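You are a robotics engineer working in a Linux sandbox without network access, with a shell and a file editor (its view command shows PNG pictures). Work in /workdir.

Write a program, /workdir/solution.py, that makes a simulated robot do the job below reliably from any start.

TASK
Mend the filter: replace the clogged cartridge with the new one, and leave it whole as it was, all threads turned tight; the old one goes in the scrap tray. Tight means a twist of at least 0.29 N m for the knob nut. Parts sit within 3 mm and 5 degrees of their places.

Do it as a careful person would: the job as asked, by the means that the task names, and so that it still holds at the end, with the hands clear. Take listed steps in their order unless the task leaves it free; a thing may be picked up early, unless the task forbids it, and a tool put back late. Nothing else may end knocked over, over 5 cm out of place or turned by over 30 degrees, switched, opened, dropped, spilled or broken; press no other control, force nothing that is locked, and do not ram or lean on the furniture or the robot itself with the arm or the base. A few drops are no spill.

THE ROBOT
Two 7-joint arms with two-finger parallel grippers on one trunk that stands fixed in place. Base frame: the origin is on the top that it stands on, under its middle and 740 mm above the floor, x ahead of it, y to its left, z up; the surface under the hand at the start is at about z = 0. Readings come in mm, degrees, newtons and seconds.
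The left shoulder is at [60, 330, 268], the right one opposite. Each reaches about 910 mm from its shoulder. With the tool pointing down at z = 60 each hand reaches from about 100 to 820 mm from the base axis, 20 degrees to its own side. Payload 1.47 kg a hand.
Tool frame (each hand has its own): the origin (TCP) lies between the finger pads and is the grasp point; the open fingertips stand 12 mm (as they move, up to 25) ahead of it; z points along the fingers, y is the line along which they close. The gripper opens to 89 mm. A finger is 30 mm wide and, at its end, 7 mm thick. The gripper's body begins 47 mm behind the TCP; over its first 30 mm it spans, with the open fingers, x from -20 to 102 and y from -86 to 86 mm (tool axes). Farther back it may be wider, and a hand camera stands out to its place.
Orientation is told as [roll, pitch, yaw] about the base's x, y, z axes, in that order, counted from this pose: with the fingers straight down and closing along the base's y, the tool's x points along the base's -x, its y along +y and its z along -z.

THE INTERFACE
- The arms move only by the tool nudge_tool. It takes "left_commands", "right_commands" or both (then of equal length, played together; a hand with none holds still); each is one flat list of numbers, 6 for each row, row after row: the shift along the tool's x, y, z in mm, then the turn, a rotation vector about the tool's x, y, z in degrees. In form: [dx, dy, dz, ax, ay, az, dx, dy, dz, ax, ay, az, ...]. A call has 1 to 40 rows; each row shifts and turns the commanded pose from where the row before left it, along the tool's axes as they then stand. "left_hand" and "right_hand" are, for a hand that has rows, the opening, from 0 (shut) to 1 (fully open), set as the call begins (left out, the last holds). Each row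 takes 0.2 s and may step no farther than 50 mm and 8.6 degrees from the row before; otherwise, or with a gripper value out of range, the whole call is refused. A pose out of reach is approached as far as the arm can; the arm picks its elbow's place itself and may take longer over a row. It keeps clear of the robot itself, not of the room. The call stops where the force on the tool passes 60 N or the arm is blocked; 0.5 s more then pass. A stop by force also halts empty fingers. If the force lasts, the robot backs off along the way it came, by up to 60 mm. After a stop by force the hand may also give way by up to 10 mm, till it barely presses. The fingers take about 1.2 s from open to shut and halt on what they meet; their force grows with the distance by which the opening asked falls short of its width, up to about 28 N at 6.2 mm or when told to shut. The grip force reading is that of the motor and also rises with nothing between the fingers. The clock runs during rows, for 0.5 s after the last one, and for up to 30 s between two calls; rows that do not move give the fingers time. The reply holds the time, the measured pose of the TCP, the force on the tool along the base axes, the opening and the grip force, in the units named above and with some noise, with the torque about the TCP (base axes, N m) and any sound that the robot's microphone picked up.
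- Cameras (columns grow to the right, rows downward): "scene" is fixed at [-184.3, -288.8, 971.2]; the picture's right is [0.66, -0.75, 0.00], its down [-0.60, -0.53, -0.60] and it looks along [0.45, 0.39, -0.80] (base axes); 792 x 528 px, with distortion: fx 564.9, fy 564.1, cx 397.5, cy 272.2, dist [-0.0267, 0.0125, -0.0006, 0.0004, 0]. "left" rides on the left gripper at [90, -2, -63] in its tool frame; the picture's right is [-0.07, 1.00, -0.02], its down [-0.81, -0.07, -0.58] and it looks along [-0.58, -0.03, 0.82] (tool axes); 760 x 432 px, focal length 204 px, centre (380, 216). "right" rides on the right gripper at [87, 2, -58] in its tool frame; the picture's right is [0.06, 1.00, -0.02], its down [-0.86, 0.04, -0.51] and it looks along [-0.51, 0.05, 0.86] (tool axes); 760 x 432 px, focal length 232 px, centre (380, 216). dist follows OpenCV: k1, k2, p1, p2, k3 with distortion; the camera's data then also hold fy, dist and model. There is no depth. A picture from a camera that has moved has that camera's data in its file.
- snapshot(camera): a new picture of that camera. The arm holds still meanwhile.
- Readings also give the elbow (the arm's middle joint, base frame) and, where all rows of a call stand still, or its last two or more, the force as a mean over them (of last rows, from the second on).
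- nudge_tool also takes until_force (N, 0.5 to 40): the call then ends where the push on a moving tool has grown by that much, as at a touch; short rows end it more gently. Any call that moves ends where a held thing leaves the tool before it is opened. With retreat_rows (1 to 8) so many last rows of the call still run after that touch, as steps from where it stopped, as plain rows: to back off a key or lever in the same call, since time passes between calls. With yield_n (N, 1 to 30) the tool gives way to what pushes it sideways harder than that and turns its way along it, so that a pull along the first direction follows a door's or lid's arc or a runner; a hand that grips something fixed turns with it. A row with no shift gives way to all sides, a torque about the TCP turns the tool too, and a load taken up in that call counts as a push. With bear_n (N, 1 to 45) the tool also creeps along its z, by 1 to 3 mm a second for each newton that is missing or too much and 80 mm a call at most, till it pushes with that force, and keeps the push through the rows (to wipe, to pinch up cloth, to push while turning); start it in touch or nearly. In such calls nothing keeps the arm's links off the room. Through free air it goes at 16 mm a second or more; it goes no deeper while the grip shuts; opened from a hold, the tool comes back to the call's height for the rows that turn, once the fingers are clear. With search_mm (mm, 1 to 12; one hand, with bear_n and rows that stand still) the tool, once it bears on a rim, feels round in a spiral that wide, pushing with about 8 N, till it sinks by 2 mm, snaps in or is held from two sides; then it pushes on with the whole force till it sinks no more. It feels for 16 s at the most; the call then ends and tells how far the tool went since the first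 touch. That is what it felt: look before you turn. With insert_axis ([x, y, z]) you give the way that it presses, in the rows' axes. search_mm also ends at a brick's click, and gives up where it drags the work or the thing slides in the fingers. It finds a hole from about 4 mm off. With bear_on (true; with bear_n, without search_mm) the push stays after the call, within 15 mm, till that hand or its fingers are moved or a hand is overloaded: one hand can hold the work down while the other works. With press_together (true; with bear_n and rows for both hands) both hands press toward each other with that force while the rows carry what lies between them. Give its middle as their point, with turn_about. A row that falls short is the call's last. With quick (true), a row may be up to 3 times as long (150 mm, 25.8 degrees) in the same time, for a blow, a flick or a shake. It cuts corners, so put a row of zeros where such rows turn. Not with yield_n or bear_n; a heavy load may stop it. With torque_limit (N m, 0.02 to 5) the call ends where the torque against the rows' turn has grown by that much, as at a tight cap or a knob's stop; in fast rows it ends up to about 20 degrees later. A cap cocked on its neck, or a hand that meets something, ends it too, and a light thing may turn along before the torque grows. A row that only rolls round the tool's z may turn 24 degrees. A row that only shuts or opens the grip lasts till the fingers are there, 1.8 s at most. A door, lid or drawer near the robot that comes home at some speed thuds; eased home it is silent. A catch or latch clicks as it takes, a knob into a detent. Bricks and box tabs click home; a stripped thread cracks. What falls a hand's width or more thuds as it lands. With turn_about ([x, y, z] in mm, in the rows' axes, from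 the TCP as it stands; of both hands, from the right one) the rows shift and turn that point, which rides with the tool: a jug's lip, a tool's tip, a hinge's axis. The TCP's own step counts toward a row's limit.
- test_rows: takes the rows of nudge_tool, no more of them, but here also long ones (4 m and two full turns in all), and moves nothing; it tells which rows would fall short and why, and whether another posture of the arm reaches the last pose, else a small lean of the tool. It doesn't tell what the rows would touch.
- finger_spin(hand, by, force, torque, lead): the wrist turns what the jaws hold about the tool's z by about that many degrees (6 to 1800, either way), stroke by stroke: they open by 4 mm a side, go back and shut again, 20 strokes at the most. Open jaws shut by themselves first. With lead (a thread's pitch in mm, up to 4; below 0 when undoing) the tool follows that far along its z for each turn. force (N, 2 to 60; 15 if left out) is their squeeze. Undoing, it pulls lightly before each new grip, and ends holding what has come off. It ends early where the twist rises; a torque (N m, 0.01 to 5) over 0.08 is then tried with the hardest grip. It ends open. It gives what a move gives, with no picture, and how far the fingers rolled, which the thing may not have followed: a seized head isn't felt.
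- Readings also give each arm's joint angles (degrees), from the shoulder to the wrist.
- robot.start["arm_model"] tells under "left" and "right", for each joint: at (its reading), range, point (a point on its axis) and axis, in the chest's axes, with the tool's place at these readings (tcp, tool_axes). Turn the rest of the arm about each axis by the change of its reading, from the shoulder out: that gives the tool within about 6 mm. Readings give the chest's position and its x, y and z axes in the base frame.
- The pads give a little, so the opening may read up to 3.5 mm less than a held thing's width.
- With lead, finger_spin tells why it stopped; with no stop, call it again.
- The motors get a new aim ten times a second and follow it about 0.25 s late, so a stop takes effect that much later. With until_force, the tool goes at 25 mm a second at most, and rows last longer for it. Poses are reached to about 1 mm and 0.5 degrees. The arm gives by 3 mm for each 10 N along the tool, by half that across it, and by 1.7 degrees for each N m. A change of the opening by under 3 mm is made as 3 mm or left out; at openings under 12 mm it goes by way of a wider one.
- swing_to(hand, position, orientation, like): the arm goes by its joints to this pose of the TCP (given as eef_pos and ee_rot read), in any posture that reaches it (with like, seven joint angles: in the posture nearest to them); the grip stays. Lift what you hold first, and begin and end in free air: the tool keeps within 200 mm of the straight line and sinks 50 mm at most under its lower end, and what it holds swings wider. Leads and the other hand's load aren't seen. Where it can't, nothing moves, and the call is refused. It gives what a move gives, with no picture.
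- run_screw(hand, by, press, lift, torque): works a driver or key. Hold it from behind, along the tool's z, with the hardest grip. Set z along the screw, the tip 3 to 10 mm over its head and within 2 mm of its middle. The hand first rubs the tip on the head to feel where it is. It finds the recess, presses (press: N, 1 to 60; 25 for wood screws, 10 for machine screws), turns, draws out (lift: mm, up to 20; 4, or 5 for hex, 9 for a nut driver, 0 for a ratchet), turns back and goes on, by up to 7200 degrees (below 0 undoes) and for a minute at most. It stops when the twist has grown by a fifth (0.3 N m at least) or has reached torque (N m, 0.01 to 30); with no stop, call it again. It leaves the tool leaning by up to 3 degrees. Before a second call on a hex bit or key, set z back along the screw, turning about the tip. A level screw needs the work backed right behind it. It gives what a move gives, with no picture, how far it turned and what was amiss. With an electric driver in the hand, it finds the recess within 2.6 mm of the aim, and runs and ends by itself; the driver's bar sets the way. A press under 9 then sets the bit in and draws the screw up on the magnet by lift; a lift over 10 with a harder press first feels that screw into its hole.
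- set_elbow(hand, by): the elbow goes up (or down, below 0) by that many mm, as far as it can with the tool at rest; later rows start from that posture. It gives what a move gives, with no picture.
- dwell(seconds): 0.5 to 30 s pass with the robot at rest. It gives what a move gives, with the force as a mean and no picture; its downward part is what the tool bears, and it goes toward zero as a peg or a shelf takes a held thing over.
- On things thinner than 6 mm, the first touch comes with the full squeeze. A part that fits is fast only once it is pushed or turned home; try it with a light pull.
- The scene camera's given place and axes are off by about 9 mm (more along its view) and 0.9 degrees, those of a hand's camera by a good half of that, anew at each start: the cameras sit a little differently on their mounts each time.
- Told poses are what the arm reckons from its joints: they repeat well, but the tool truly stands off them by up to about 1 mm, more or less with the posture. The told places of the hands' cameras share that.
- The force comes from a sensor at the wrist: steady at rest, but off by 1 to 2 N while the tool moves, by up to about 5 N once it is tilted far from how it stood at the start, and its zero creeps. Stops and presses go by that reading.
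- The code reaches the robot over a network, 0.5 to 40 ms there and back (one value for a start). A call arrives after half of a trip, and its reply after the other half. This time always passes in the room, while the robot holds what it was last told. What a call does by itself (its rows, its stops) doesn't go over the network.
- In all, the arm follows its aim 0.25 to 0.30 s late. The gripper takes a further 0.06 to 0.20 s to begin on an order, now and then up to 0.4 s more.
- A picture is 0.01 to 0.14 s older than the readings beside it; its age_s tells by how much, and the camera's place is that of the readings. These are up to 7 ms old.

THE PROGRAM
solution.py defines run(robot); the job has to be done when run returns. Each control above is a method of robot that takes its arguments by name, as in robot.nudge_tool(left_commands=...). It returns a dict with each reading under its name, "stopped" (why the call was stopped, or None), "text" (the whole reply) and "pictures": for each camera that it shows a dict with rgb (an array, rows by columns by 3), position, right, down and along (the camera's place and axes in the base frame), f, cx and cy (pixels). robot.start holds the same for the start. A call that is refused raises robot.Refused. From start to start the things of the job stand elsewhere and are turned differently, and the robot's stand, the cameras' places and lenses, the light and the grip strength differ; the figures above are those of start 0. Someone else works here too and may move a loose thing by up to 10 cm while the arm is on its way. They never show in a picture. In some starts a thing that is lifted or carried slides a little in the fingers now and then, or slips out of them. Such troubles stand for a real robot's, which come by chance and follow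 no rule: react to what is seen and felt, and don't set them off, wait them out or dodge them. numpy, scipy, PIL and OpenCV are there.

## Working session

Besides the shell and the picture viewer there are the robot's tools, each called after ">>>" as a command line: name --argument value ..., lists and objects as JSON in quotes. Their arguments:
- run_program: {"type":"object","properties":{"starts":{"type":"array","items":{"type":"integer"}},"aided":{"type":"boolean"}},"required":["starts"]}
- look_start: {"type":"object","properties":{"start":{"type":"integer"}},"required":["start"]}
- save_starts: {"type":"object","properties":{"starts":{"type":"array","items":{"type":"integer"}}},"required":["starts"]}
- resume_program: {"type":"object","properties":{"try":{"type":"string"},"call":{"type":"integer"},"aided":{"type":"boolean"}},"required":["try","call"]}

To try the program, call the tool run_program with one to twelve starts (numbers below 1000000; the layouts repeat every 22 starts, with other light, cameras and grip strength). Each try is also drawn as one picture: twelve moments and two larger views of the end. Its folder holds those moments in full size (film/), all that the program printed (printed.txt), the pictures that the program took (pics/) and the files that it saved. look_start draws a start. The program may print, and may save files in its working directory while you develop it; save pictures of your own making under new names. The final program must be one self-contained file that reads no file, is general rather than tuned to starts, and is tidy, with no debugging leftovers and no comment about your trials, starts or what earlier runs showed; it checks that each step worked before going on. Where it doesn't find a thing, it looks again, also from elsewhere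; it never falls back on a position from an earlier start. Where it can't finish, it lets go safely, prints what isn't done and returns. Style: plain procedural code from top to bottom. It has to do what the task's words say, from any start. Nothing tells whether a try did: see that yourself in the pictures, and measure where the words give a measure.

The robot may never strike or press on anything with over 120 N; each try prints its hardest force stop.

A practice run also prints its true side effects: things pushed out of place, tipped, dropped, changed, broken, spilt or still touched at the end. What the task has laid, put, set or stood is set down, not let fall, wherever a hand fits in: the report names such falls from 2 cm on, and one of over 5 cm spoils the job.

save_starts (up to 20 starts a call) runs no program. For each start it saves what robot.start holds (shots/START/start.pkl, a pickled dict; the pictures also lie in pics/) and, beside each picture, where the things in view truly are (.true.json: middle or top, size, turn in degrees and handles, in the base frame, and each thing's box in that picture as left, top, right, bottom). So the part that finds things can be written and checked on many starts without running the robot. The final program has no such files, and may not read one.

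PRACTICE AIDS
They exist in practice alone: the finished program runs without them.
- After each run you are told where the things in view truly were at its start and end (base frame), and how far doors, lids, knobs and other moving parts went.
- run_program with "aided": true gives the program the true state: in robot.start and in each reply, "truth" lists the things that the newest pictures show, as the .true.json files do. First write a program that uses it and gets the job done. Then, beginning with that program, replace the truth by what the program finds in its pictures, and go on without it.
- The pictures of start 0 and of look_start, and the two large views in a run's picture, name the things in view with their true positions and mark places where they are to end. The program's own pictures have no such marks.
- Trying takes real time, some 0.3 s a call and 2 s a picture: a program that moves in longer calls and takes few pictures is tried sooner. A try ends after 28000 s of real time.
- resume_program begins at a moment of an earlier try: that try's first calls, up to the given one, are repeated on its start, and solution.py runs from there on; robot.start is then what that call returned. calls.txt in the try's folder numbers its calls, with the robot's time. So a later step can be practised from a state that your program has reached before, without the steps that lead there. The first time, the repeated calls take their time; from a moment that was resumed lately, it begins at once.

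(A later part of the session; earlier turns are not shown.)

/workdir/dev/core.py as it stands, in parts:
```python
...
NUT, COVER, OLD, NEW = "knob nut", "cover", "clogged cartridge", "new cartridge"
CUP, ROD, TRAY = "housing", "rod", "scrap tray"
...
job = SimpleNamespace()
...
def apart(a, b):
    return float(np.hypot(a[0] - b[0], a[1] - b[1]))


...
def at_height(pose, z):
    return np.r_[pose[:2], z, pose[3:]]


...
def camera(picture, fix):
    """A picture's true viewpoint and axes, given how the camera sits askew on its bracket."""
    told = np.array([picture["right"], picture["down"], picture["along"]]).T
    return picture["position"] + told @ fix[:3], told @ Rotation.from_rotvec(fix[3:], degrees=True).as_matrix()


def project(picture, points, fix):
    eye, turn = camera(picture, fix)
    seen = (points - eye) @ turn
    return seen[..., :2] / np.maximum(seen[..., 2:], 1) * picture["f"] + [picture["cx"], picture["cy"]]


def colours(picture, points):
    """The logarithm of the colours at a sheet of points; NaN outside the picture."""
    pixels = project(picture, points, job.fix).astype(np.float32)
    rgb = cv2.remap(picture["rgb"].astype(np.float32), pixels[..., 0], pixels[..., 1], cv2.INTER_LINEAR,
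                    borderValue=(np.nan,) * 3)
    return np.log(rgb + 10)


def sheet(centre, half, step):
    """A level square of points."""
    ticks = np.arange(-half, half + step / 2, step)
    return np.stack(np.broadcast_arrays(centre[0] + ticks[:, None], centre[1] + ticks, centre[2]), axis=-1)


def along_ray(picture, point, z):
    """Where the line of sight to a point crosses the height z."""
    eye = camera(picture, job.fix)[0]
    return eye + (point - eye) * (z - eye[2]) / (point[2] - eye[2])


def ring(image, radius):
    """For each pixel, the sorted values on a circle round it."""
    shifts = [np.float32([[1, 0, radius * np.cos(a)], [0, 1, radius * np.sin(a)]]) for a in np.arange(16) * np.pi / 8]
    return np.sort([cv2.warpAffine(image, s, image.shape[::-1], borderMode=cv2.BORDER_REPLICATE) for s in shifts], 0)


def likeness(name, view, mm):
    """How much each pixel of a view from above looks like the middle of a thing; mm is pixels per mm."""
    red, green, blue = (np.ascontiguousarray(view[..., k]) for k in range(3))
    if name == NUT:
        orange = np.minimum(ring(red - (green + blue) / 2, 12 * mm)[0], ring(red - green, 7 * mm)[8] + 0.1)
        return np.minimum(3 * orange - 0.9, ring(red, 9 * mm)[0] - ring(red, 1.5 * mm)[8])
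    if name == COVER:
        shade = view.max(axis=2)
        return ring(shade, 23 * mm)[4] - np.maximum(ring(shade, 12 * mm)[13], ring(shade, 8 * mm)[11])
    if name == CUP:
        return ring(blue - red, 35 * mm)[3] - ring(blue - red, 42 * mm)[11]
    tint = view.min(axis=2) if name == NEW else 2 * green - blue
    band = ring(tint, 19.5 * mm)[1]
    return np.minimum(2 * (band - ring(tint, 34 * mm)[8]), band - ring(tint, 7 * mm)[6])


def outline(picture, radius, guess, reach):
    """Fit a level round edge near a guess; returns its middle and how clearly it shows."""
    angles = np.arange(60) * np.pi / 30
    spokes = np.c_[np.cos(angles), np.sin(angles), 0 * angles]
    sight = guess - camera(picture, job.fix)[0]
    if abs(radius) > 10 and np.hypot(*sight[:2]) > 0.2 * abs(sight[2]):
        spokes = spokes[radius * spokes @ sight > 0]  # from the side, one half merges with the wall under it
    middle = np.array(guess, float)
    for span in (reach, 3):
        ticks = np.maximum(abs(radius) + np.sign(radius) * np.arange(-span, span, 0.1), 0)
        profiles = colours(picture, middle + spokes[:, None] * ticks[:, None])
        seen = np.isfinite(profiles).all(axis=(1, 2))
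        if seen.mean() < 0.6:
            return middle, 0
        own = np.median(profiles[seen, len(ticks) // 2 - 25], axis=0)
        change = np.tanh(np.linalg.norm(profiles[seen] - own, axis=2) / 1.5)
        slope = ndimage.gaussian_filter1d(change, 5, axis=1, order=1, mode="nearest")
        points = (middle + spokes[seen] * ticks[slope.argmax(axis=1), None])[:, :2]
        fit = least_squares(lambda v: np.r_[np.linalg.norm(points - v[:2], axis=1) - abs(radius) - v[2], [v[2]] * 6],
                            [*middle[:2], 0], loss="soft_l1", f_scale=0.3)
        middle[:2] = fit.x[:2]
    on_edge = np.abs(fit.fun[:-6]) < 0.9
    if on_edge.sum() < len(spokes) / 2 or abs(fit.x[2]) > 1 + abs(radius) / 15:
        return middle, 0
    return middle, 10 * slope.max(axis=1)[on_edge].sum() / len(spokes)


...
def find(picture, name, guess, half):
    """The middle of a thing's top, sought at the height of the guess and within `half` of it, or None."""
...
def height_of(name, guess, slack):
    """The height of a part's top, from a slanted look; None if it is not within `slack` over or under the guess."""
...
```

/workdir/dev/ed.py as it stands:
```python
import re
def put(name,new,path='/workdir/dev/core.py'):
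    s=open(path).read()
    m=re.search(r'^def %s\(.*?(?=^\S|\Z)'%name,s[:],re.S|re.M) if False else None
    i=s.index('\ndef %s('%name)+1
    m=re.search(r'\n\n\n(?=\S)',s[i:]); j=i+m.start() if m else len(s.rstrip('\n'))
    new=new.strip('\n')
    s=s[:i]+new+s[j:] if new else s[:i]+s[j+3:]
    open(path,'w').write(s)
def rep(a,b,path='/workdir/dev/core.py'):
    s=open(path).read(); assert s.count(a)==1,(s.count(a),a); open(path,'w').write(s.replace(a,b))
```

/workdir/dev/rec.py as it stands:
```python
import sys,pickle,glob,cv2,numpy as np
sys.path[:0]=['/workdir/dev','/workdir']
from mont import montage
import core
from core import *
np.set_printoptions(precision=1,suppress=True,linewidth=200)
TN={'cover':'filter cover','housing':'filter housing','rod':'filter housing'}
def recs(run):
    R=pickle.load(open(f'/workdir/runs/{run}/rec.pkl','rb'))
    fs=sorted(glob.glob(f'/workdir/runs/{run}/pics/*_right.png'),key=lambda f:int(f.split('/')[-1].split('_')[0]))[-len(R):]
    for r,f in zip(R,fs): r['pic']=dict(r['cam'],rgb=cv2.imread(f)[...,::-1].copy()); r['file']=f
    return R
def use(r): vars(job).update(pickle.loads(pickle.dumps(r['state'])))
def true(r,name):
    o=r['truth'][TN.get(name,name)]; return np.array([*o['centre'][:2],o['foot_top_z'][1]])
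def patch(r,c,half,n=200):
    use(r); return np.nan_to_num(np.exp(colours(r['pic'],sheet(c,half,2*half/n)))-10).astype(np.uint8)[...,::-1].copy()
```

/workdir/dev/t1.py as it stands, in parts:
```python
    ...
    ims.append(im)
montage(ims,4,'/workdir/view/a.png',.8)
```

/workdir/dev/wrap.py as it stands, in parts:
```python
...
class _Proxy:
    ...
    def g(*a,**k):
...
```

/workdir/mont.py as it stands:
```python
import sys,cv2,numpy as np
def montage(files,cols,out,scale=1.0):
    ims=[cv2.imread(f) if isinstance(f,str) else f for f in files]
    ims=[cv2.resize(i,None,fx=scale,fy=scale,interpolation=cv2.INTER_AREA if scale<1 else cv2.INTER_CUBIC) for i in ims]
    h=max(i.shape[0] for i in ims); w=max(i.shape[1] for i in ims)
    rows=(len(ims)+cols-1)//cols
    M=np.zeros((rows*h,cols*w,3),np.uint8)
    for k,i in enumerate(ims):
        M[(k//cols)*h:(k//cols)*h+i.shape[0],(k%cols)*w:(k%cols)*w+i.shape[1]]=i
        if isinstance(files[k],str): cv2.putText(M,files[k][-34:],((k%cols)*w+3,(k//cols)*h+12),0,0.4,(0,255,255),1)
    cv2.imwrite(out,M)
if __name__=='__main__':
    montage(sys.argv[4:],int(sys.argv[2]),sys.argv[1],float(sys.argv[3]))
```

>>> run_program --starts '[12,13,14,15,16,17,18,19,20,21,1,6]' --aided true

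```text
start 12: the program ran to its end; ended at 323 s after 234 calls; force stops 0; side effects: rf old was dropped, not set down; picture: runs/017_start12/film.png
truly, at the start (base frame, mm): filter housing middle [222.0, -39.0, 69.0], turned -76.0 degrees; new cartridge middle [295.0, 301.0, 34.0], turned -24.0 degrees; filter cover middle [222.0, -39.0, 98.0], turned -76.0 degrees; knob nut middle [222.0, -39.0, 145.0], turned 8.0 degrees; clogged cartridge middle [222.0, -39.0, 59.0], turned -76.0 degrees; tray top [266.0, -310.0, -5.0], turned -93.0 degrees; scrap tray middle [266.0, -310.0, 8.0], turned -93.0 degrees; leaflet middle [554.0, 230.0, 124.0], turned -70.0 degrees
truly, at the end (base frame, mm): filter housing middle [222.0, -39.0, 69.0], turned -76.0 degrees; new cartridge middle [77.0, 139.0, 18.0], turned 119.0 degrees; filter cover middle [368.0, -76.0, 25.0], turned -17.0 degrees; knob nut middle [255.0, 135.0, 3.0], turned -45.0 degrees; clogged cartridge middle [337.0, 50.0, 18.0], turned -80.0 degrees; tray top [266.0, -310.0, -5.0], turned -93.0 degrees; leaflet middle [554.0, 230.0, 124.0], turned -70.0 degrees
knob nut [255.0, 135.0, 3.0] 180
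cover [368.0, -76.0, 25.0] 0
clogged cartridge [337.0, 50.0, 18.0] 90
new cartridge [77.0, 139.0, 18.0] 90
t 322.6 calls 234 scale 0.961 table -5.9

start 13: the program ran to its end; ended at 311 s after 236 calls; force stops 0; side effects: rf old was dropped, not set down; rf cover was dropped, not set down; picture: runs/017_start13/film.png
truly, at the start (base frame, mm): filter housing middle [336.0, -8.0, 73.0], turned -34.0 degrees; new cartridge middle [295.0, 158.0, 38.0], turned 95.0 degrees; filter cover middle [336.0, -8.0, 104.0], turned -34.0 degrees; knob nut middle [336.0, -8.0, 150.0], turned 92.0 degrees; clogged cartridge middle [336.0, -8.0, 63.0], turned -34.0 degrees; tray top [262.0, -283.0, -2.0], turned -101.0 degrees; leaflet middle [624.0, 168.0, 127.0], turned -91.0 degrees; scrap tray middle [262.0, -283.0, 10.0], turned -101.0 degrees
truly, at the end (base frame, mm): filter housing middle [336.0, -8.0, 73.0], turned -34.0 degrees; new cartridge middle [591.0, -79.0, 21.0], turned 129.0 degrees; filter cover middle [181.0, 135.0, 28.0], turned 10.0 degrees; knob nut middle [65.0, 32.0, 6.0], turned 149.0 degrees; clogged cartridge middle [536.0, -286.0, 21.0], turned -154.0 degrees; tray top [262.0, -283.0, -2.0], turned -101.0 degrees; leaflet middle [625.0, 172.0, 127.0], turned -91.0 degrees; scrap tray middle [262.0, -283.0, 10.0], turned -101.0 degrees
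knob nut [65.0, 32.0, 6.0] 0
cover [181.0, 135.0, 28.0] 0
clogged cartridge [536.0, -286.0, 21.0] 90
new cartridge [591.0, -79.0, 21.0] 90
t 310.8 calls 236 scale 0.998 table -5.7

start 14: the program crashed; ended at 52 s after 40 calls; force stops 0; side effects: none; picture: runs/017_start14/film.png
truly, at the start (base frame, mm): filter housing middle [291.0, 0.0, 76.0], turned -93.0 degrees; new cartridge middle [352.0, 202.0, 40.0], turned 96.0 degrees; filter cover middle [291.0, 0.0, 107.0], turned -93.0 degrees; knob nut middle [291.0, 0.0, 155.0], turned 130.0 degrees; clogged cartridge middle [291.0, 0.0, 66.0], turned -93.0 degrees; tray top [304.0, -220.0, -1.0], turned -89.0 degrees; leaflet middle [555.0, 172.0, 127.0], turned -94.0 degrees; scrap tray middle [304.0, -220.0, 12.0], turned -89.0 degrees
truly, at the end (base frame, mm): filter housing middle [291.0, 0.0, 76.0], turned -93.0 degrees; new cartridge middle [352.0, 202.0, 40.0], turned 96.0 degrees; filter cover middle [291.0, 0.0, 107.0], turned -93.0 degrees; knob nut middle [291.0, 0.0, 155.0], turned 130.0 degrees; clogged cartridge middle [291.0, 0.0, 66.0], turned -93.0 degrees; tray top [304.0, -220.0, -1.0], turned -89.0 degrees; scrap tray middle [304.0, -220.0, 12.0], turned -89.0 degrees; leaflet middle [555.0, 172.0, 127.0], turned -94.0 degrees
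t 51.9 calls 40 scale 0.970 table -3.0
Traceback (most recent call last):
  File "solution.py", line 883, in run
    try: _run(_Proxy(robot))
         ~~~~^^^^^^^^^^^^^^^
  File "solution.py", line 904, in _run
    clear_arms(); measure_filter(); unscrew(); _toss(NUT, rng)
                  ~~~~~~~~~~~~~~^^
  File "solution.py", line 866, in g
    try: r=fn(*a,**k)
           ~~^^^^^^^^
  File "solution.py", line 705, in measure_filter
    calibrate()
    ~~~~~~~~~^^
  File "solution.py", line 866, in g
    try: r=fn(*a,**k)
           ~~^^^^^^^^
  File "solution.py", line 533, in calibrate
    raise Trouble("the sights of the knob nut do not agree")
<run_path>.Trouble: the sights of the knob nut do not agree

start 15: the program ran to its end; ended at 343 s after 259 calls; force stops 0; side effects: rf old was dropped, not set down; rf knob was dropped, not set down; picture: runs/017_start15/film.png
truly, at the start (base frame, mm): filter housing middle [264.0, 20.0, 72.0], turned -102.0 degrees; new cartridge middle [223.0, 180.0, 36.0], turned -74.0 degrees; filter cover middle [264.0, 20.0, 103.0], turned -102.0 degrees; knob nut middle [264.0, 20.0, 149.0], turned -102.0 degrees; clogged cartridge middle [264.0, 20.0, 62.0], turned -102.0 degrees; tray top [265.0, -259.0, -4.0], turned -85.0 degrees; leaflet middle [404.0, 395.0, 124.0], turned -83.0 degrees; scrap tray middle [265.0, -259.0, 9.0], turned -85.0 degrees
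truly, at the end (base frame, mm): filter housing middle [265.0, 20.0, 72.0], turned -102.0 degrees; new cartridge middle [173.0, 163.0, 19.0], turned -32.0 degrees; filter cover middle [542.0, 67.0, 26.0], turned -164.0 degrees; knob nut middle [464.0, -44.0, 4.0], turned -123.0 degrees; clogged cartridge middle [380.0, -178.0, 19.0], turned 100.0 degrees; tray top [265.0, -259.0, -4.0], turned -85.0 degrees; leaflet middle [404.0, 395.0, 124.0], turned -83.0 degrees
knob nut [464.0, -44.0, 4.0] 0
cover [542.0, 67.0, 26.0] 0
clogged cartridge [380.0, -178.0, 19.0] 90
new cartridge [173.0, 163.0, 19.0] 90
t 343.3 calls 259 scale 1.007 table -7.9

start 16: the program ran to its end; ended at 338 s after 255 calls; force stops 0; side effects: rf old was dropped, not set down; picture: runs/017_start16/film.png
truly, at the start (base frame, mm): filter housing middle [357.0, -17.0, 77.0], turned -86.0 degrees; new cartridge middle [176.0, 252.0, 41.0], turned 35.0 degrees; filter cover middle [357.0, -17.0, 107.0], turned -86.0 degrees; knob nut middle [357.0, -17.0, 153.0], turned -86.0 degrees; clogged cartridge middle [357.0, -17.0, 67.0], turned -86.0 degrees; tray top [318.0, -242.0, 1.0], turned -81.0 degrees; leaflet middle [542.0, 172.0, 130.0], turned -73.0 degrees; scrap tray middle [318.0, -242.0, 16.0], turned -81.0 degrees
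truly, at the end (base frame, mm): filter housing middle [358.0, -17.0, 77.0], turned -86.0 degrees; new cartridge middle [104.0, 210.0, 24.0], turned -156.0 degrees; filter cover middle [261.0, -52.0, 33.0], turned -66.0 degrees; knob nut middle [149.0, -243.0, 9.0], turned -152.0 degrees; clogged cartridge middle [287.0, 175.0, 24.0], turned -63.0 degrees; tray top [318.0, -242.0, 1.0], turned -81.0 degrees; leaflet middle [542.0, 172.0, 130.0], turned -73.0 degrees
knob nut [149.0, -243.0, 9.0] 180
cover [261.0, -52.0, 33.0] 137
clogged cartridge [287.0, 175.0, 24.0] 90
new cartridge [104.0, 210.0, 24.0] 90
t 338.3 calls 255 scale 1.002 table -3.6

start 17: the program ran to its end; ended at 319 s after 241 calls; force stops 0; side effects: rf old was dropped, not set down; rf knob was dropped, not set down; picture: runs/017_start17/film.png
truly, at the start (base frame, mm): filter housing middle [306.0, -35.0, 73.0], turned -140.0 degrees; new cartridge middle [271.0, 164.0, 39.0], turned 14.0 degrees; filter cover middle [306.0, -35.0, 101.0], turned -140.0 degrees; knob nut middle [306.0, -35.0, 145.0], turned -140.0 degrees; clogged cartridge middle [306.0, -35.0, 64.0], turned -140.0 degrees; tray top [291.0, -239.0, 3.0], turned -88.0 degrees; leaflet middle [588.0, 209.0, 131.0], turned -88.0 degrees; scrap tray middle [291.0, -239.0, 17.0], turned -88.0 degrees
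truly, at the end (base frame, mm): filter housing middle [306.0, -35.0, 73.0], turned -140.0 degrees; new cartridge middle [368.0, 195.0, 24.0], turned -86.0 degrees; filter cover middle [156.0, 1.0, 32.0], turned 113.0 degrees; knob nut middle [495.0, -139.0, 10.0], turned -12.0 degrees; clogged cartridge middle [302.0, 102.0, 24.0], turned -26.0 degrees; tray top [291.0, -239.0, 3.0], turned -88.0 degrees; scrap tray middle [291.0, -239.0, 17.0], turned -88.0 degrees
knob nut [495.0, -139.0, 10.0] 0
cover [156.0, 1.0, 32.0] 137
clogged cartridge [302.0, 102.0, 24.0] 90
the new cartridge is not to be seen
t 319.0 calls 241 scale 0.927 table 0.0

start 18: the program ran to its end; ended at 349 s after 263 calls; force stops 0; side effects: rf old was dropped, not set down; rf cover was dropped, not set down; picture: runs/017_start18/film.png
truly, at the start (base frame, mm): filter housing middle [280.0, -54.0, 66.0], turned -84.0 degrees; new cartridge middle [162.0, 285.0, 32.0], turned -5.0 degrees; filter cover middle [280.0, -54.0, 95.0], turned -84.0 degrees; knob nut middle [280.0, -54.0, 141.0], turned 55.0 degrees; clogged cartridge middle [280.0, -54.0, 57.0], turned -84.0 degrees; tray top [258.0, -261.0, -6.0], turned -84.0 degrees; leaflet middle [524.0, 170.0, 123.0], turned -104.0 degrees; scrap tray middle [258.0, -261.0, 9.0], turned -84.0 degrees
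truly, at the end (base frame, mm): 
knob nut [269.0, 151.0, 145.0] 0
cover [279.0, -54.0, 95.0] 0
clogged cartridge [280.0, -54.0, 57.0] 0
new cartridge [162.0, 285.0, 32.0] 0
t 348.5 calls 263 scale 0.950 table -7.8

start 19: the program ran to its end; ended at 346 s after 255 calls; force stops 0; side effects: rf old was dropped, not set down; picture: runs/017_start19/film.png
truly, at the start (base frame, mm): filter housing middle [142.0, -49.0, 76.0], turned -118.0 degrees; new cartridge middle [331.0, -153.0, 41.0], turned -109.0 degrees; filter cover middle [142.0, -49.0, 106.0], turned -118.0 degrees; knob nut middle [142.0, -49.0, 152.0], turned -12.0 degrees; clogged cartridge middle [142.0, -49.0, 66.0], turned -118.0 degrees; tray top [204.0, -360.0, 2.0], turned -95.0 degrees; leaflet middle [486.0, 170.0, 131.0], turned -102.0 degrees; scrap tray middle [204.0, -360.0, 15.0], turned -95.0 degrees
truly, at the end (base frame, mm): filter housing middle [142.0, -49.0, 76.0], turned -118.0 degrees; new cartridge middle [296.0, -221.0, 25.0], turned 173.0 degrees; filter cover middle [266.0, 117.0, 32.0], turned 11.0 degrees; knob nut middle [222.0, 213.0, 10.0], turned -15.0 degrees; clogged cartridge middle [264.0, 41.0, 24.0], turned -121.0 degrees; tray top [204.0, -361.0, 2.0], turned -95.0 degrees; scrap tray middle [204.0, -361.0, 15.0], turned -95.0 degrees; leaflet middle [486.0, 170.0, 131.0], turned -102.0 degrees
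knob nut [225.0, 199.0, 10.0] 0
cover [261.0, 112.0, 32.0] 0
clogged cartridge [264.0, 41.0, 24.0] 90
new cartridge [296.0, -221.0, 25.0] 90
t 346.1 calls 255 scale 0.984 table -3.9

start 20: the program ran to its end; ended at 252 s after 194 calls; force stops 1, the hardest at 60 N; side effects: filter leaflet is still touched; rf old was dropped, not set down; picture: runs/017_start20/film.png
truly, at the start (base frame, mm): filter housing middle [215.0, -62.0, 71.0], turned -140.0 degrees; new cartridge middle [213.0, 193.0, 35.0], turned -79.0 degrees; filter cover middle [215.0, -62.0, 102.0], turned -140.0 degrees; knob nut middle [215.0, -62.0, 148.0], turned -140.0 degrees; clogged cartridge middle [215.0, -62.0, 61.0], turned -140.0 degrees; tray top [207.0, -379.0, -5.0], turned -92.0 degrees; leaflet middle [570.0, 108.0, 123.0], turned -112.0 degrees; scrap tray middle [207.0, -379.0, 9.0], turned -92.0 degrees
truly, at the end (base frame, mm): filter housing middle [214.0, -62.0, 71.0], turned -140.0 degrees; new cartridge middle [210.0, 351.0, 17.0], turned 111.0 degrees; filter cover middle [216.0, 426.0, 25.0], turned 149.0 degrees; knob nut middle [506.0, -264.0, 3.0], turned 72.0 degrees; clogged cartridge middle [535.0, 57.0, 18.0], turned -95.0 degrees; tray top [207.0, -379.0, -5.0], turned -92.0 degrees; leaflet middle [317.0, 267.0, 124.0], turned -157.0 degrees
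knob nut [471.0, -239.0, 3.0] 180
cover [325.0, 176.0, 25.0] 0
the hand did not get where it should
clogged cartridge [535.0, 57.0, 18.0] 90
the hand was stopped in row 12 (right hand): the force on the tool passed its limit at 60 N (the readings are from after the stop); the commanded pose is now the measured one
t 252.3 calls 194 scale 1.007 table -8.7

start 21: the program ran to its end; ended at 325 s after 274 calls; force stops 0; side effects: rf old was dropped, not set down; picture: runs/017_start21/film.png
truly, at the start (base frame, mm): filter housing middle [245.0, 47.0, 72.0], turned -167.0 degrees; new cartridge middle [217.0, 301.0, 38.0], turned 16.0 degrees; filter cover middle [245.0, 47.0, 101.0], turned -167.0 degrees; knob nut middle [245.0, 47.0, 145.0], turned -167.0 degrees; clogged cartridge middle [245.0, 47.0, 62.0], turned -167.0 degrees; tray top [241.0, -214.0, 0.0], turned -90.0 degrees; leaflet middle [569.0, 146.0, 129.0], turned -94.0 degrees; scrap tray middle [241.0, -214.0, 14.0], turned -90.0 degrees
truly, at the end (base frame, mm): filter housing middle [245.0, 47.0, 72.0], turned -167.0 degrees; new cartridge middle [275.0, 328.0, 22.0], turned -36.0 degrees; filter cover middle [400.0, -188.0, 29.0], turned 77.0 degrees; knob nut middle [326.0, 146.0, 8.0], turned -136.0 degrees; clogged cartridge middle [106.0, 188.0, 22.0], turned 149.0 degrees; tray top [241.0, -214.0, 0.0], turned -90.0 degrees; leaflet middle [569.0, 146.0, 129.0], turned -94.0 degrees
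knob nut [326.0, 146.0, 8.0] 180
cover [400.0, -188.0, 29.0] 0
clogged cartridge [106.0, 188.0, 22.0] 90
new cartridge [275.0, 328.0, 22.0] 90
t 325.2 calls 274 scale 0.943 table -3.0

start 1: the program ran to its end; ended at 298 s after 288 calls; force stops 0; side effects: rf cover on the floor; rf old was dropped, not set down; picture: runs/017_start1/film.png
truly, at the start (base frame, mm): filter housing middle [213.0, 128.0, 73.0], turned -94.0 degrees; new cartridge middle [212.0, 271.0, 39.0], turned 93.0 degrees; filter cover middle [213.0, 128.0, 101.0], turned -94.0 degrees; knob nut middle [213.0, 128.0, 146.0], turned 55.0 degrees; clogged cartridge middle [213.0, 128.0, 63.0], turned -94.0 degrees; tray top [260.0, -184.0, 2.0], turned -85.0 degrees; leaflet middle [456.0, 217.0, 130.0], turned -91.0 degrees; scrap tray middle [260.0, -184.0, 15.0], turned -85.0 degrees
truly, at the end (base frame, mm): filter housing middle [213.0, 128.0, 73.0], turned -94.0 degrees; new cartridge middle [445.0, -211.0, 23.0], turned -3.0 degrees; knob nut middle [123.0, -137.0, 18.0], turned -17.0 degrees; clogged cartridge middle [110.0, 5.0, 23.0], turned -153.0 degrees; tray top [260.0, -184.0, 2.0], turned -85.0 degrees; scrap tray middle [260.0, -184.0, 15.0], turned -85.0 degrees; leaflet middle [456.0, 217.0, 130.0], turned -91.0 degrees
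knob nut [123.0, -137.0, 18.0] 90
cover [-291.0, 50.0, -706.0] 96
the hand cannot get at [-293.0, 56.0, -698.0]
clogged cartridge [110.0, 5.0, 23.0] 90
new cartridge [445.0, -211.0, 23.0] 90
t 297.7 calls 288 scale 0.934 table 0.1

start 6: the program ran to its end; ended at 318 s after 240 calls; force stops 0; side effects: rf old was dropped, not set down; picture: runs/017_start6/film.png
truly, at the start (base frame, mm): filter housing middle [301.0, -112.0, 71.0], turned -35.0 degrees; new cartridge middle [222.0, 76.0, 36.0], turned -3.0 degrees; filter cover middle [301.0, -112.0, 100.0], turned -35.0 degrees; knob nut middle [301.0, -112.0, 144.0], turned -35.0 degrees; clogged cartridge middle [301.0, -112.0, 61.0], turned -35.0 degrees; tray top [251.0, -337.0, -2.0], turned -88.0 degrees; leaflet middle [565.0, 128.0, 127.0], turned -90.0 degrees; scrap tray middle [251.0, -337.0, 11.0], turned -88.0 degrees
truly, at the end (base frame, mm): filter housing middle [301.0, -112.0, 71.0], turned -35.0 degrees; new cartridge middle [133.0, -85.0, 20.0], turned 108.0 degrees; filter cover middle [303.0, 112.0, 29.0], turned 166.0 degrees; knob nut middle [448.0, -255.0, 9.0], turned -160.0 degrees; clogged cartridge middle [169.0, -147.0, 20.0], turned 7.0 degrees; tray top [251.0, -337.0, -2.0], turned -88.0 degrees; scrap tray middle [251.0, -337.0, 11.0], turned -88.0 degrees; leaflet middle [565.0, 128.0, 127.0], turned -90.0 degrees
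knob nut [448.0, -255.0, 9.0] 35
cover [293.0, 86.0, 30.0] 143
clogged cartridge [169.0, -147.0, 20.0] 90
new cartridge [133.0, -85.0, 20.0] 90
t 317.8 calls 240 scale 0.959 table -6.1
```

```bash
cd /workdir && grep -e '< find' -e solve runs/017_start14/log.txt | cut -c1-140 | tail -8; echo; grep -n -e 'STOP' -e '^!' -e 'MOVED leaf' -e 'reach' runs/017_start20/log.txt | grep -v -e until_force -e ' test ' | cut -c1-200 | head; echo; tail -5 runs/017_start18/log.txt | cut -c1-200; grep -c INHAND runs/017_start18/log.txt;  grep -n -B6 'MOVED leaf' runs/017_start13/log.txt | cut -c1-150
```

```text
< find knob nut [330.0 0.0 160.9] 480 -> [291.6 -12.4 160.9]  TRUE [291.0 0.0 168.0] tilt 0
< find knob nut [291.6 -12.4 160.9] 130 -> [292.4 -1.1 160.9]  TRUE [291.0 0.0 168.0] tilt 0
< find knob nut [292.4 -1.1 160.9] 10 -> [293.9 -1.7 160.9]  TRUE [291.0 0.0 168.0] tilt 0
< find knob nut [292.4 -1.1 160.9] 10 -> None  TRUE [291.0 0.0 168.0] tilt 0
< find knob nut [292.4 -1.1 160.9] 10 -> [299.0 -3.4 160.9]  TRUE [291.0 0.0 168.0] tilt 0
< find knob nut [292.4 -1.1 160.9] 10 -> None  TRUE [291.0 0.0 168.0] tilt 0
< find knob nut [292.4 -1.1 160.9] 10 -> [282.2 2.7 160.9]  TRUE [291.0 0.0 168.0] tilt 0
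< solve_sights [({'position': array([292.7,   None -> False  top [292.4 -1.1 160.9] TRUE [291.0 0.0 168.0] tilt 0

142:  MOVED leaflet [570.0 108.0 123.0] -112.0 -> [487.0 124.0 123.0] -132.0 tilt 0 seen at #118
181:  MOVED leaflet [488.0 123.0 123.0] -132.0 -> [416.0 219.0 123.0] -151.0 tilt 0 seen at #146
196:  MOVED leaflet [416.0 219.0 123.0] -151.0 -> [357.0 273.0 123.0] -133.0 tilt 0 seen at #153
246:  MOVED leaflet [357.0 273.0 123.0] -133.0 -> [317.0 267.0 125.0] -157.0 tilt 1 seen at #193
247:  #193 t252 nudge [235.4 143.0 208.8] rot[-3.1 5.4 -88.4] F[0.6 -3.2 3.9] Tz0.23 o88.9  STOP stopped in row 12 (right hand): the force on the tool passed its limit | stops so far: 1, the hardest a
248:! locate Trouble('the hand was stopped in row 12 (right hand): the force on the tool passed its limit at 60 N (the readings are from after the stop); the commanded pose is now the measured one')
249:! grip Trouble('the hand was stopped in row 12 (right hand): the force on the tool passed its limit at 60 N (the readings are from after the stop); the commanded pose is now the measured one')

  #259 test  row 2, 3, 4, 5, 6, 7 (row 2: the arm is stretched; short by 17.0 mm and 10.0 degrees; no clear postur
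  #260 test  row 2, 3, 4, 5 (row 2: the arm is stretched; short by 11.0 mm and 6.0 degrees; no clear posture reach
< stance [165.1 286.0 25.7] [-60.0 0.0 205.0] [-10.0] -> [259.4 294.8 217.2 5.3 -10.0] 
  #262 t348 nudge [261.6 293.8 217.4] rot[-0.1 -9.9 -174.7] F[-0.3 -0.4 0.2] Tz-0.01 o88.8 
  #263 snap
32
274-  #226 t301 nudge [587.2 -176.9 213.4] rot[0.2 -10.0 84.6] F[-0.5 0.6 0.3] Tz-0.02 o89.0 
275-  #227 snap
276-< stance [596.3 -82.9 21.7] [-60.0 0.0 205.0] [-10.0] -> [656.8 -155.7 213.2 -50.3 -10.0] 
277-  #229 t303 nudge [657.0 -156.1 213.1] rot[0.1 -9.9 129.8] F[-0.8 0.3 0.6] Tz-0.02 o89.0 
278-  #230 snap
279-< stance [596.3 -82.9 21.7] [-60.0 0.0 205.0] [-10.0] -> [556.6 3.1 213.2 114.7 -10.0] 
280:  MOVED leaflet [624.0 168.0 127.0] -91.0 -> [625.0 172.0 127.0] -91.0 tilt 0 seen at #232
```

```bash
cd /workdir && python3 - <<'E'
import sys; sys.path.insert(0,'dev')
from rec import *
ims=[]
for r in recs('017_start14')[3:]:
    use(r); c=true(r,NUT); ims.append(patch(r,c,35,150))
    v=colours(r['pic'],sheet(c,50,1)); red,green,blue=(np.ascontiguousarray(v[...,k]) for k in range(3))
    a=ring(red-(green+blue)/2,12)[0]; b=ring(red-green,7)[8]; h=ring(red,9)[0]-ring(red,1.5)[8]
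    s=np.nan_to_num(np.minimum(3*a-.9,h)); i=np.unravel_index(s.argmax(),s.shape); print(r['n'],i,'%.2f %.2f %.2f'%(a[i],b[i],h[i]))
top=np.hstack(ims[:8])
f=cv2.imread('runs/017_start18/film.png')[200:600,:1200]
cv2.imwrite('view/a.png',np.vstack([top,f]))
E
```

```text
14 (np.int64(51), np.int64(48)) 1.69 0.85 1.35
16 (np.int64(49), np.int64(47)) 1.27 0.78 1.09
18 (np.int64(48), np.int64(45)) 1.52 0.82 0.76
20 (np.int64(49), np.int64(45)) 1.30 0.78 0.78
22 (np.int64(52), np.int64(44)) 1.14 0.75 1.17
25 (np.int64(51), np.int64(47)) 1.64 0.86 1.38
28 (np.int64(52), np.int64(47)) 1.66 0.86 1.34
31 (np.int64(52), np.int64(51)) 1.51 0.84 1.49
34 (np.int64(52), np.int64(51)) 1.78 0.85 1.38
37 (np.int64(48), np.int64(48)) 1.47 0.83 1.29
40 (np.int64(46), np.int64(48)) 1.00 0.73 1.57Traceback (most recent call last):
  File "<stdin>", line 11, in <module>
    return _nx.concatenate(arrs, 0, dtype=dtype, casting=casting)
           ~~~~~~~~~~~~~~~^^^^^^^^^^^^^^^^^^^^^^^^^^^^^^^^^^^^^^^
ValueError: all the input array dimensions except for the concatenation axis must match exactly, but along dimension 1, the array at index 0 has size 1208 and the array at index 1 has size 1200
```

View /workdir/view/a.png

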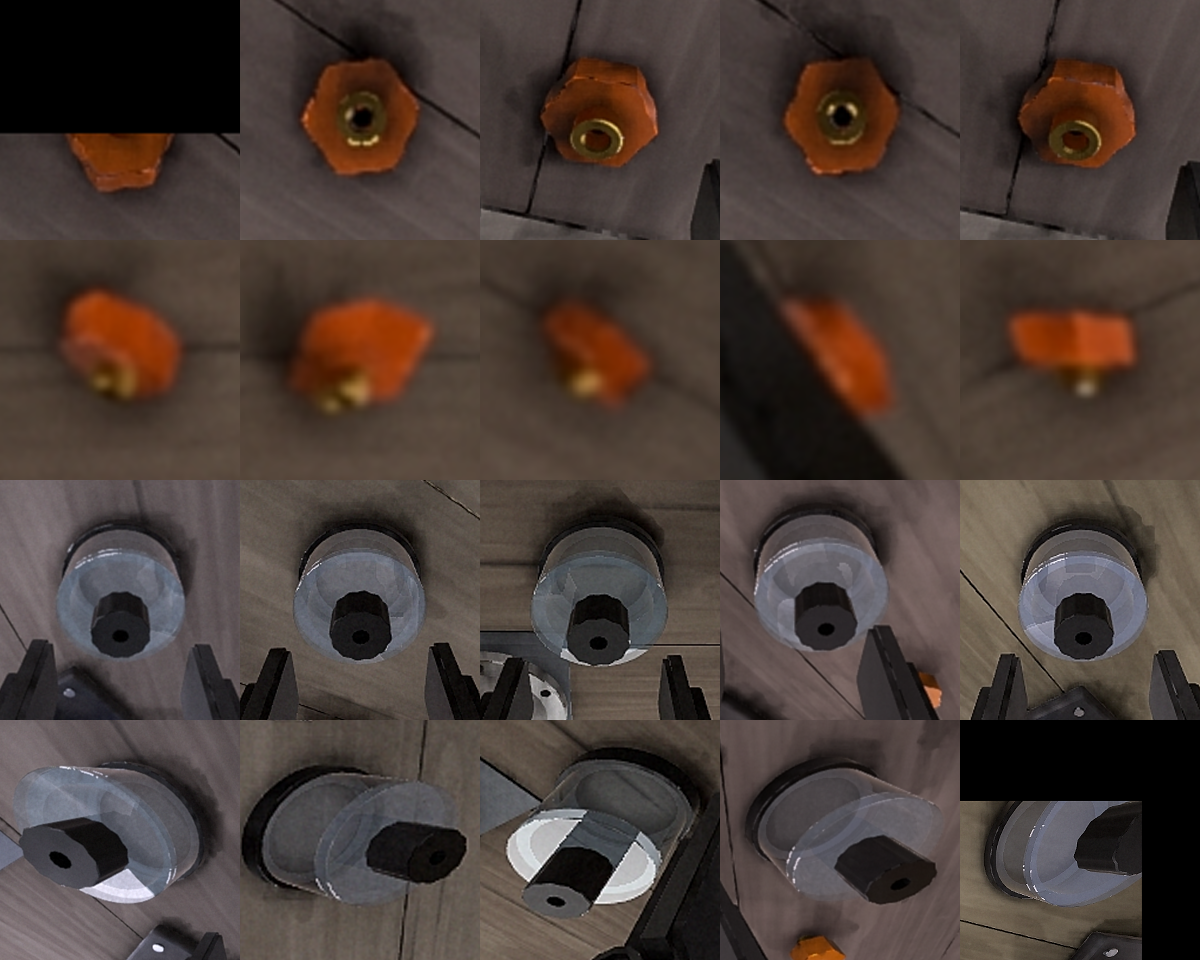

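```bash
cd /workdir && python3 - <<'E'
import sys; sys.path.insert(0,'dev')
from rec import *
ims=[]
for r in recs('017_start14')[-6:]:
    use(r); c=true(r,NUT); ims.append(patch(r,c,15,199)[:200,:200])
f=cv2.imread('runs/017_start18/film.png')[200:600,:1200]
cv2.imwrite('view/a.png',np.vstack([np.hstack(ims),f]))
E
grep -e '< find' -e '^>' runs/017_start14/log.txt | cut -c1-120 | head -20
```

```text
> measure_filter
> survey
< find knob nut [300.0 0.0 160.9] 420 -> [288.1 0.4 160.9]  TRUE [291.0 0.0 168.0] tilt 0
< find new cartridge [300.0 0.0 82.4] 420 -> [350.6 198.5 82.4]  TRUE [352.0 202.0 84.0] tilt 0
< find scrap tray [300.0 0.0 30.9] 420 -> [305.0 -225.0 30.9]  TRUE [304.0 -220.0 30.0] tilt 0
> calibrate
> locate knob nut
< find knob nut [288.1 0.4 160.9] 130 -> None  TRUE [291.0 0.0 168.0] tilt 0
> search knob nut 160.93
< find knob nut [330.0 0.0 160.9] 480 -> None  TRUE [291.0 0.0 168.0] tilt 0
< find knob nut [330.0 0.0 160.9] 480 -> None  TRUE [291.0 0.0 168.0] tilt 0
< find knob nut [330.0 0.0 160.9] 480 -> None  TRUE [291.0 0.0 168.0] tilt 0
< find knob nut [330.0 0.0 160.9] 480 -> [291.6 -12.4 160.9]  TRUE [291.0 0.0 168.0] tilt 0
< find knob nut [291.6 -12.4 160.9] 130 -> [292.4 -1.1 160.9]  TRUE [291.0 0.0 168.0] tilt 0
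< find knob nut [292.4 -1.1 160.9] 10 -> [293.9 -1.7 160.9]  TRUE [291.0 0.0 168.0] tilt 0
< find knob nut [292.4 -1.1 160.9] 10 -> None  TRUE [291.0 0.0 168.0] tilt 0
< find knob nut [292.4 -1.1 160.9] 10 -> [299.0 -3.4 160.9]  TRUE [291.0 0.0 168.0] tilt 0
< find knob nut [292.4 -1.1 160.9] 10 -> None  TRUE [291.0 0.0 168.0] tilt 0
< find knob nut [292.4 -1.1 160.9] 10 -> [282.2 2.7 160.9]  TRUE [291.0 0.0 168.0] tilt 0
```

View /workdir/view/a.png

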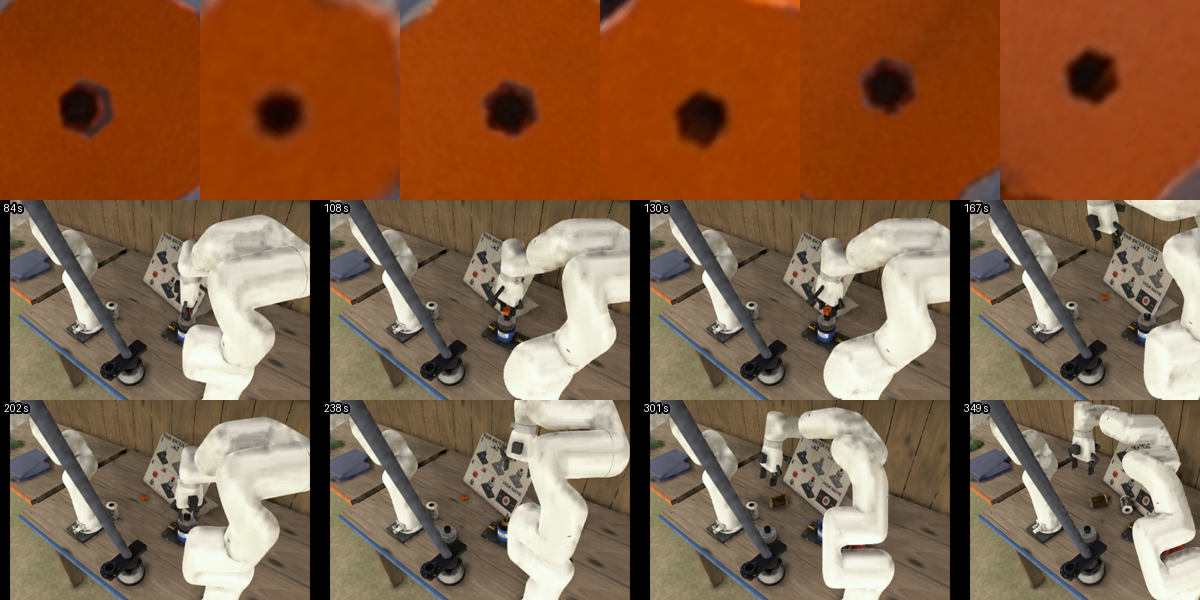

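```bash
cd /workdir && cat > dev/t3.py <<'E'
"""replay of find / height_of on recorded looks"""
import sys,re,collections; sys.path.insert(0,'/workdir/dev')
from rec import *
S=collections.defaultdict(list)
for pat in sys.argv[1:]:
  for d in sorted(glob.glob(f'/workdir/runs/{pat}*')):
    run=d.split('/')[-1]
    if run=='017_start18': continue
    R={r['n']:r for r in recs(run)}; n=None
    for l in open(d+'/log.txt'):
        m=re.match(r'  #(\d+) snap',l)
        if m: n=int(m[1])
        m=re.match(r'< (find|height_of) (.*?) \[(.*?)\] (\d+) -> .*TRUE \[(.*?)\] tilt (\d+)',l)
        if not m or m[2]==TRAY: continue
        r=R[n]; use(r); g=np.array(m[3].split(),float); t=np.array(m[5].split(),float); name=m[2]; half=int(m[4])
        ctx=[s for s in r['stack'] if s in('survey','search','locate','calibrate','release','close_in','lower_over_rod','fit_nut','find_again')][-1]
        if m[1]=='find':
            ok=int(m[6])<8 and (abs(g[2]-t[2])<12 or name==CUP) and np.abs(g-t)[:2].max()<half+25
            uv=project(r['pic'],at_height(t,g[2]),job.fix)
            if ok and not(20<uv[0]<740 and 20<uv[1]<(270 if half>200 else 400)): continue
            f=find(r['pic'],name,g,half)
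            e=None if f is None else apart(along_ray(r['pic'],f,t[2]) if name!=CUP else f,t)
        else:
            ok=int(m[6])<8 and apart(g,t)<3 and abs(g[2]-t[2])<half-1
            core.look=lambda:r['pic']; f=core.height_of(name,g,half); e=None if f is None else abs(f-t[2])
        if ok!=(f is not None): print('  ',run,n,ctx,name,'MISS' if ok else 'FALSE',g,t,m[6],e)
        elif ok and (job.fix.any() or ctx=='survey'): S[ctx,name].append(e)
for k,v in sorted(S.items()): print(k,len(v),'mean %.2f max %.1f'%(np.mean(v),max(v)))
E
python3 dev/t3.py 015 017 > /tmp/a.txt & 
cp dev/core.py /tmp/core_old.py; sleep 5; python3 - <<'E'
import sys; sys.path.insert(0,'/workdir/dev')
from ed import *
rep("profiles = colours(picture, middle + spokes[:, None] * ticks[:, None])","profiles = np.exp(colours(picture, middle + spokes[:, None] * ticks[:, None]) / 2)")
rep("np.linalg.norm(profiles[seen] - own, axis=2) / 1.5)","np.linalg.norm(profiles[seen] - own, axis=2) / 8)")
E
python3 dev/t3.py 015 017 > /tmp/b.txt; wait; cat /tmp/a.txt; echo; cat /tmp/b.txt
```

```text
   015_start2 203 lower_over_rod knob nut FALSE [242.3 -22.9 167.5] [238. -27. 166.] 0 4.0999999999999375
   015_start2 277 lower_over_rod knob nut MISS [213.4 -53.4 166. ] [211. -53. 166.] 0 None
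   015_start4 207 search knob nut FALSE [330.    0.   13.8] [545. -34.  14.] 180 1.4111849203999303
   015_start4 210 locate knob nut FALSE [544.8 -32.6  13.8] [545. -34.  14.] 180 1.3646507150589045
   015_start4 218 locate knob nut FALSE [546.3 -34.3  13.8] [545. -34.  14.] 180 2.225766281810532
   015_start4 222 close_in knob nut FALSE [547.5 -33.6  13.8] [545. -34.  14.] 180 0.5999999999999268
   015_start4 224 close_in knob nut FALSE [547.5 -33.6  14.7] [545. -34.  14.] 180 0.8999999999999382
   015_start4 252 find_again knob nut FALSE [313.1 -39.9  13.8] [461. 139.  43.] 90 412.0741128494714
   015_start6 17 calibrate knob nut MISS [ 302.7 -118.   160.9] [ 301. -112.  155.] 0 None
   017_start14 14 locate knob nut MISS [288.1   0.4 160.9] [291.   0. 168.] 0 None
   017_start14 16 search knob nut MISS [330.    0.  160.9] [291.   0. 168.] 0 None
   017_start14 18 search knob nut MISS [330.    0.  160.9] [291.   0. 168.] 0 None
   017_start14 31 calibrate knob nut MISS [292.4  -1.1 160.9] [291.   0. 168.] 0 None
   017_start14 37 calibrate knob nut MISS [292.4  -1.1 160.9] [291.   0. 168.] 0 None
   017_start17 216 search new cartridge FALSE [330.    0.   81.6] [368. 195.  59.] 90 212.03618535968715
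   017_start17 227 search new cartridge FALSE [330.    0.   81.6] [368. 195.  59.] 90 211.01663763885597
   017_start6 17 calibrate knob nut MISS [ 303.4 -117.   160.9] [ 301. -112.  155.] 0 None
('close_in', 'clogged cartridge') 44 mean 0.67 max 2.0
('close_in', 'cover') 62 mean 0.71 max 1.8
('close_in', 'knob nut') 70 mean 0.78 max 2.0
('close_in', 'new cartridge') 40 mean 0.92 max 4.2
('find_again', 'clogged cartridge') 1 mean 0.81 max 0.8
('fit_nut', 'knob nut') 9 mean 0.72 max 1.8
('locate', 'clogged cartridge') 22 mean 0.68 max 1.5
('locate', 'cover') 46 mean 0.74 max 1.6
('locate', 'housing') 20 mean 0.85 max 2.3
('locate', 'knob nut') 37 mean 0.78 max 2.1
('locate', 'new cartridge') 27 mean 0.79 max 1.7
('lower_over_rod', 'cover') 13 mean 0.92 max 2.1
('lower_over_rod', 'knob nut') 14 mean 0.83 max 2.0
('lower_over_rod', 'new cartridge') 10 mean 1.36 max 2.8
('release', 'clogged cartridge') 11 mean 0.60 max 1.1
('release', 'cover') 21 mean 0.99 max 2.2
('release', 'knob nut') 23 mean 0.80 max 1.9
('release', 'new cartridge') 12 mean 0.63 max 1.1
('survey', 'knob nut') 22 mean 6.72 max 15.7
('survey', 'new cartridge') 23 mean 8.99 max 22.9

   015_start11 162 close_in cover MISS [344.7 194.1  58.3] [344. 195.  59.] 0 None
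   015_start11 171 lower_over_rod cover MISS [202.4  41.6 130.7] [202.  42. 131.] 0 None
   015_start2 203 lower_over_rod knob nut FALSE [242.3 -22.9 167.5] [238. -27. 166.] 0 4.0999999999999375
   015_start2 277 lower_over_rod knob nut MISS [213.4 -53.4 166. ] [211. -53. 166.] 0 None
   015_start4 207 search knob nut FALSE [330.    0.   13.8] [545. -34.  14.] 180 1.7951418618353012
   015_start4 210 locate knob nut FALSE [544.8 -32.6  13.8] [545. -34.  14.] 180 1.3748361989752322
   015_start4 218 locate knob nut FALSE [546.3 -34.3  13.8] [545. -34.  14.] 180 2.5932294356269168
   015_start4 222 close_in knob nut FALSE [547.5 -33.6  13.8] [545. -34.  14.] 180 0.5999999999999268
   015_start4 224 close_in knob nut FALSE [547.5 -33.6  14.7] [545. -34.  14.] 180 0.8999999999999311
   015_start4 252 find_again knob nut FALSE [313.1 -39.9  13.8] [461. 139.  43.] 90 412.12914466646066
   017_start14 16 search knob nut MISS [330.    0.  160.9] [291.   0. 168.] 0 None
   017_start14 18 search knob nut MISS [330.    0.  160.9] [291.   0. 168.] 0 None
   017_start17 216 search new cartridge FALSE [330.    0.   81.6] [368. 195.  59.] 90 212.2556710705635
   017_start17 227 search new cartridge FALSE [330.    0.   81.6] [368. 195.  59.] 90 211.39729398279252
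   017_start6 17 calibrate knob nut MISS [ 303.4 -117.   160.9] [ 301. -112.  155.] 0 None
('close_in', 'clogged cartridge') 44 mean 0.73 max 2.0
('close_in', 'cover') 61 mean 0.71 max 1.8
('close_in', 'knob nut') 70 mean 0.78 max 2.0
('close_in', 'new cartridge') 40 mean 0.89 max 3.8
('find_again', 'clogged cartridge') 1 mean 0.80 max 0.8
('fit_nut', 'knob nut') 9 mean 0.72 max 1.8
('locate', 'clogged cartridge') 22 mean 0.69 max 1.5
('locate', 'cover') 46 mean 0.74 max 1.6
('locate', 'housing') 20 mean 0.82 max 2.2
('locate', 'knob nut') 37 mean 0.73 max 2.1
('locate', 'new cartridge') 27 mean 0.79 max 1.7
('lower_over_rod', 'cover') 12 mean 0.91 max 2.0
('lower_over_rod', 'knob nut') 14 mean 0.82 max 2.0
('lower_over_rod', 'new cartridge') 10 mean 1.38 max 2.8
('release', 'clogged cartridge') 11 mean 0.59 max 1.0
('release', 'cover') 21 mean 0.96 max 2.2
('release', 'knob nut') 23 mean 0.80 max 1.9
('release', 'new cartridge') 12 mean 0.61 max 1.1
('survey', 'knob nut') 22 mean 6.71 max 15.7
('survey', 'new cartridge') 23 mean 9.03 max 23.3
```

```bash
cd /workdir && cp /tmp/core_old.py dev/core.py && python3 - <<'E'
import sys; sys.path.insert(0,'/workdir/dev')
from ed import *
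rep("""        seen = np.isfinite(profiles).all(axis=(1, 2))
""","""        profiles = np.maximum(profiles, profiles.max(axis=2, keepdims=True) - 1)  # a faint channel is mostly noise
        seen = np.isfinite(profiles).all(axis=(1, 2))
""")
rep("abs(fit.x[2]) > 1 + abs(radius) / 15","abs(fit.x[2]) > 1.5 + abs(radius) / 20")
rep("orange = np.minimum(ring(red - (green + blue) / 2, 12 * mm)[0], ring(red - green, 7 * mm)[8] + 0.1)","orange = ring(red - (green + blue) / 2, 12 * mm)[0]")
E
python3 dev/t3.py 015 017 | grep -e MISS -e FALSE -e "'locate" -e lower_ | grep -v 015_start4 | cut -c1-110 &
cat > dev/t4.py <<'E'
import sys,re; sys.path.insert(0,'/workdir/dev')
from rec import *
def cases(pat='017'):
    for d in sorted(glob.glob(f'/workdir/runs/{pat}*')):
        run=d.split('/')[-1]
        if run in('017_start18','017_start14'): continue
        R=[r for r in recs(run) if '_toss' in r['stack']]
        for name in (NUT,COVER,OLD,NEW):
            Q=[r for r in R if name not in r['state']['top']]
            if len(Q)>=8: yield run,name,Q[:5],Q[5:]
def crop(r,c,half=60,n=240):
    use(r); uv=project(r['pic'],c,job.fix)
    e,t=camera(r['pic'],job.fix); h=half*r['pic']['f']/((c-e)@t[:,2])
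    M=np.float32([[2*h/n,0,uv[0]-h],[0,2*h/n,uv[1]-h]])
    return cv2.warpAffine(r['pic']['rgb'],M,(n,n),flags=cv2.WARP_INVERSE_MAP|cv2.INTER_CUBIC)[...,::-1]
if __name__=='__main__':
    ims=[]
    for run,name,far,near in sorted(cases(),key=lambda c:c[1]):
        o=near[-1]['truth'][TN.get(name,name)]
        if o['tilt']>5: ims+=[crop(r,np.array(o['centre']),80 if name!=NUT else 50,120) for r in near[0:3:2]]
    while len(ims)%10: ims.append(ims[0]*0)
    cv2.imwrite('view/a.png',np.vstack([np.hstack(ims[i:i+10]) for i in range(0,len(ims),10)]))
E
python3 dev/t4.py; wait
```

```text
   015_start2 203 lower_over_rod knob nut FALSE [242.3 -22.9 167.5] [238. -27. 166.] 0 4.0999999999999375
   015_start2 277 lower_over_rod knob nut MISS [213.4 -53.4 166. ] [211. -53. 166.] 0 None
   017_start14 16 search knob nut MISS [330.    0.  160.9] [291.   0. 168.] 0 None
   017_start14 18 search knob nut MISS [330.    0.  160.9] [291.   0. 168.] 0 None
   017_start17 216 search new cartridge FALSE [330.    0.   81.6] [368. 195.  59.] 90 212.03618535968715
   017_start17 227 search new cartridge FALSE [330.    0.   81.6] [368. 195.  59.] 90 211.01663763885597
('locate', 'clogged cartridge') 22 mean 0.69 max 1.5
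('locate', 'cover') 46 mean 0.74 max 1.6
('locate', 'housing') 20 mean 0.80 max 2.3
('locate', 'knob nut') 37 mean 0.75 max 2.1
('locate', 'new cartridge') 27 mean 0.79 max 1.7
('lower_over_rod', 'cover') 13 mean 0.92 max 2.1
('lower_over_rod', 'knob nut') 14 mean 0.82 max 2.0
('lower_over_rod', 'new cartridge') 10 mean 1.36 max 2.8
```

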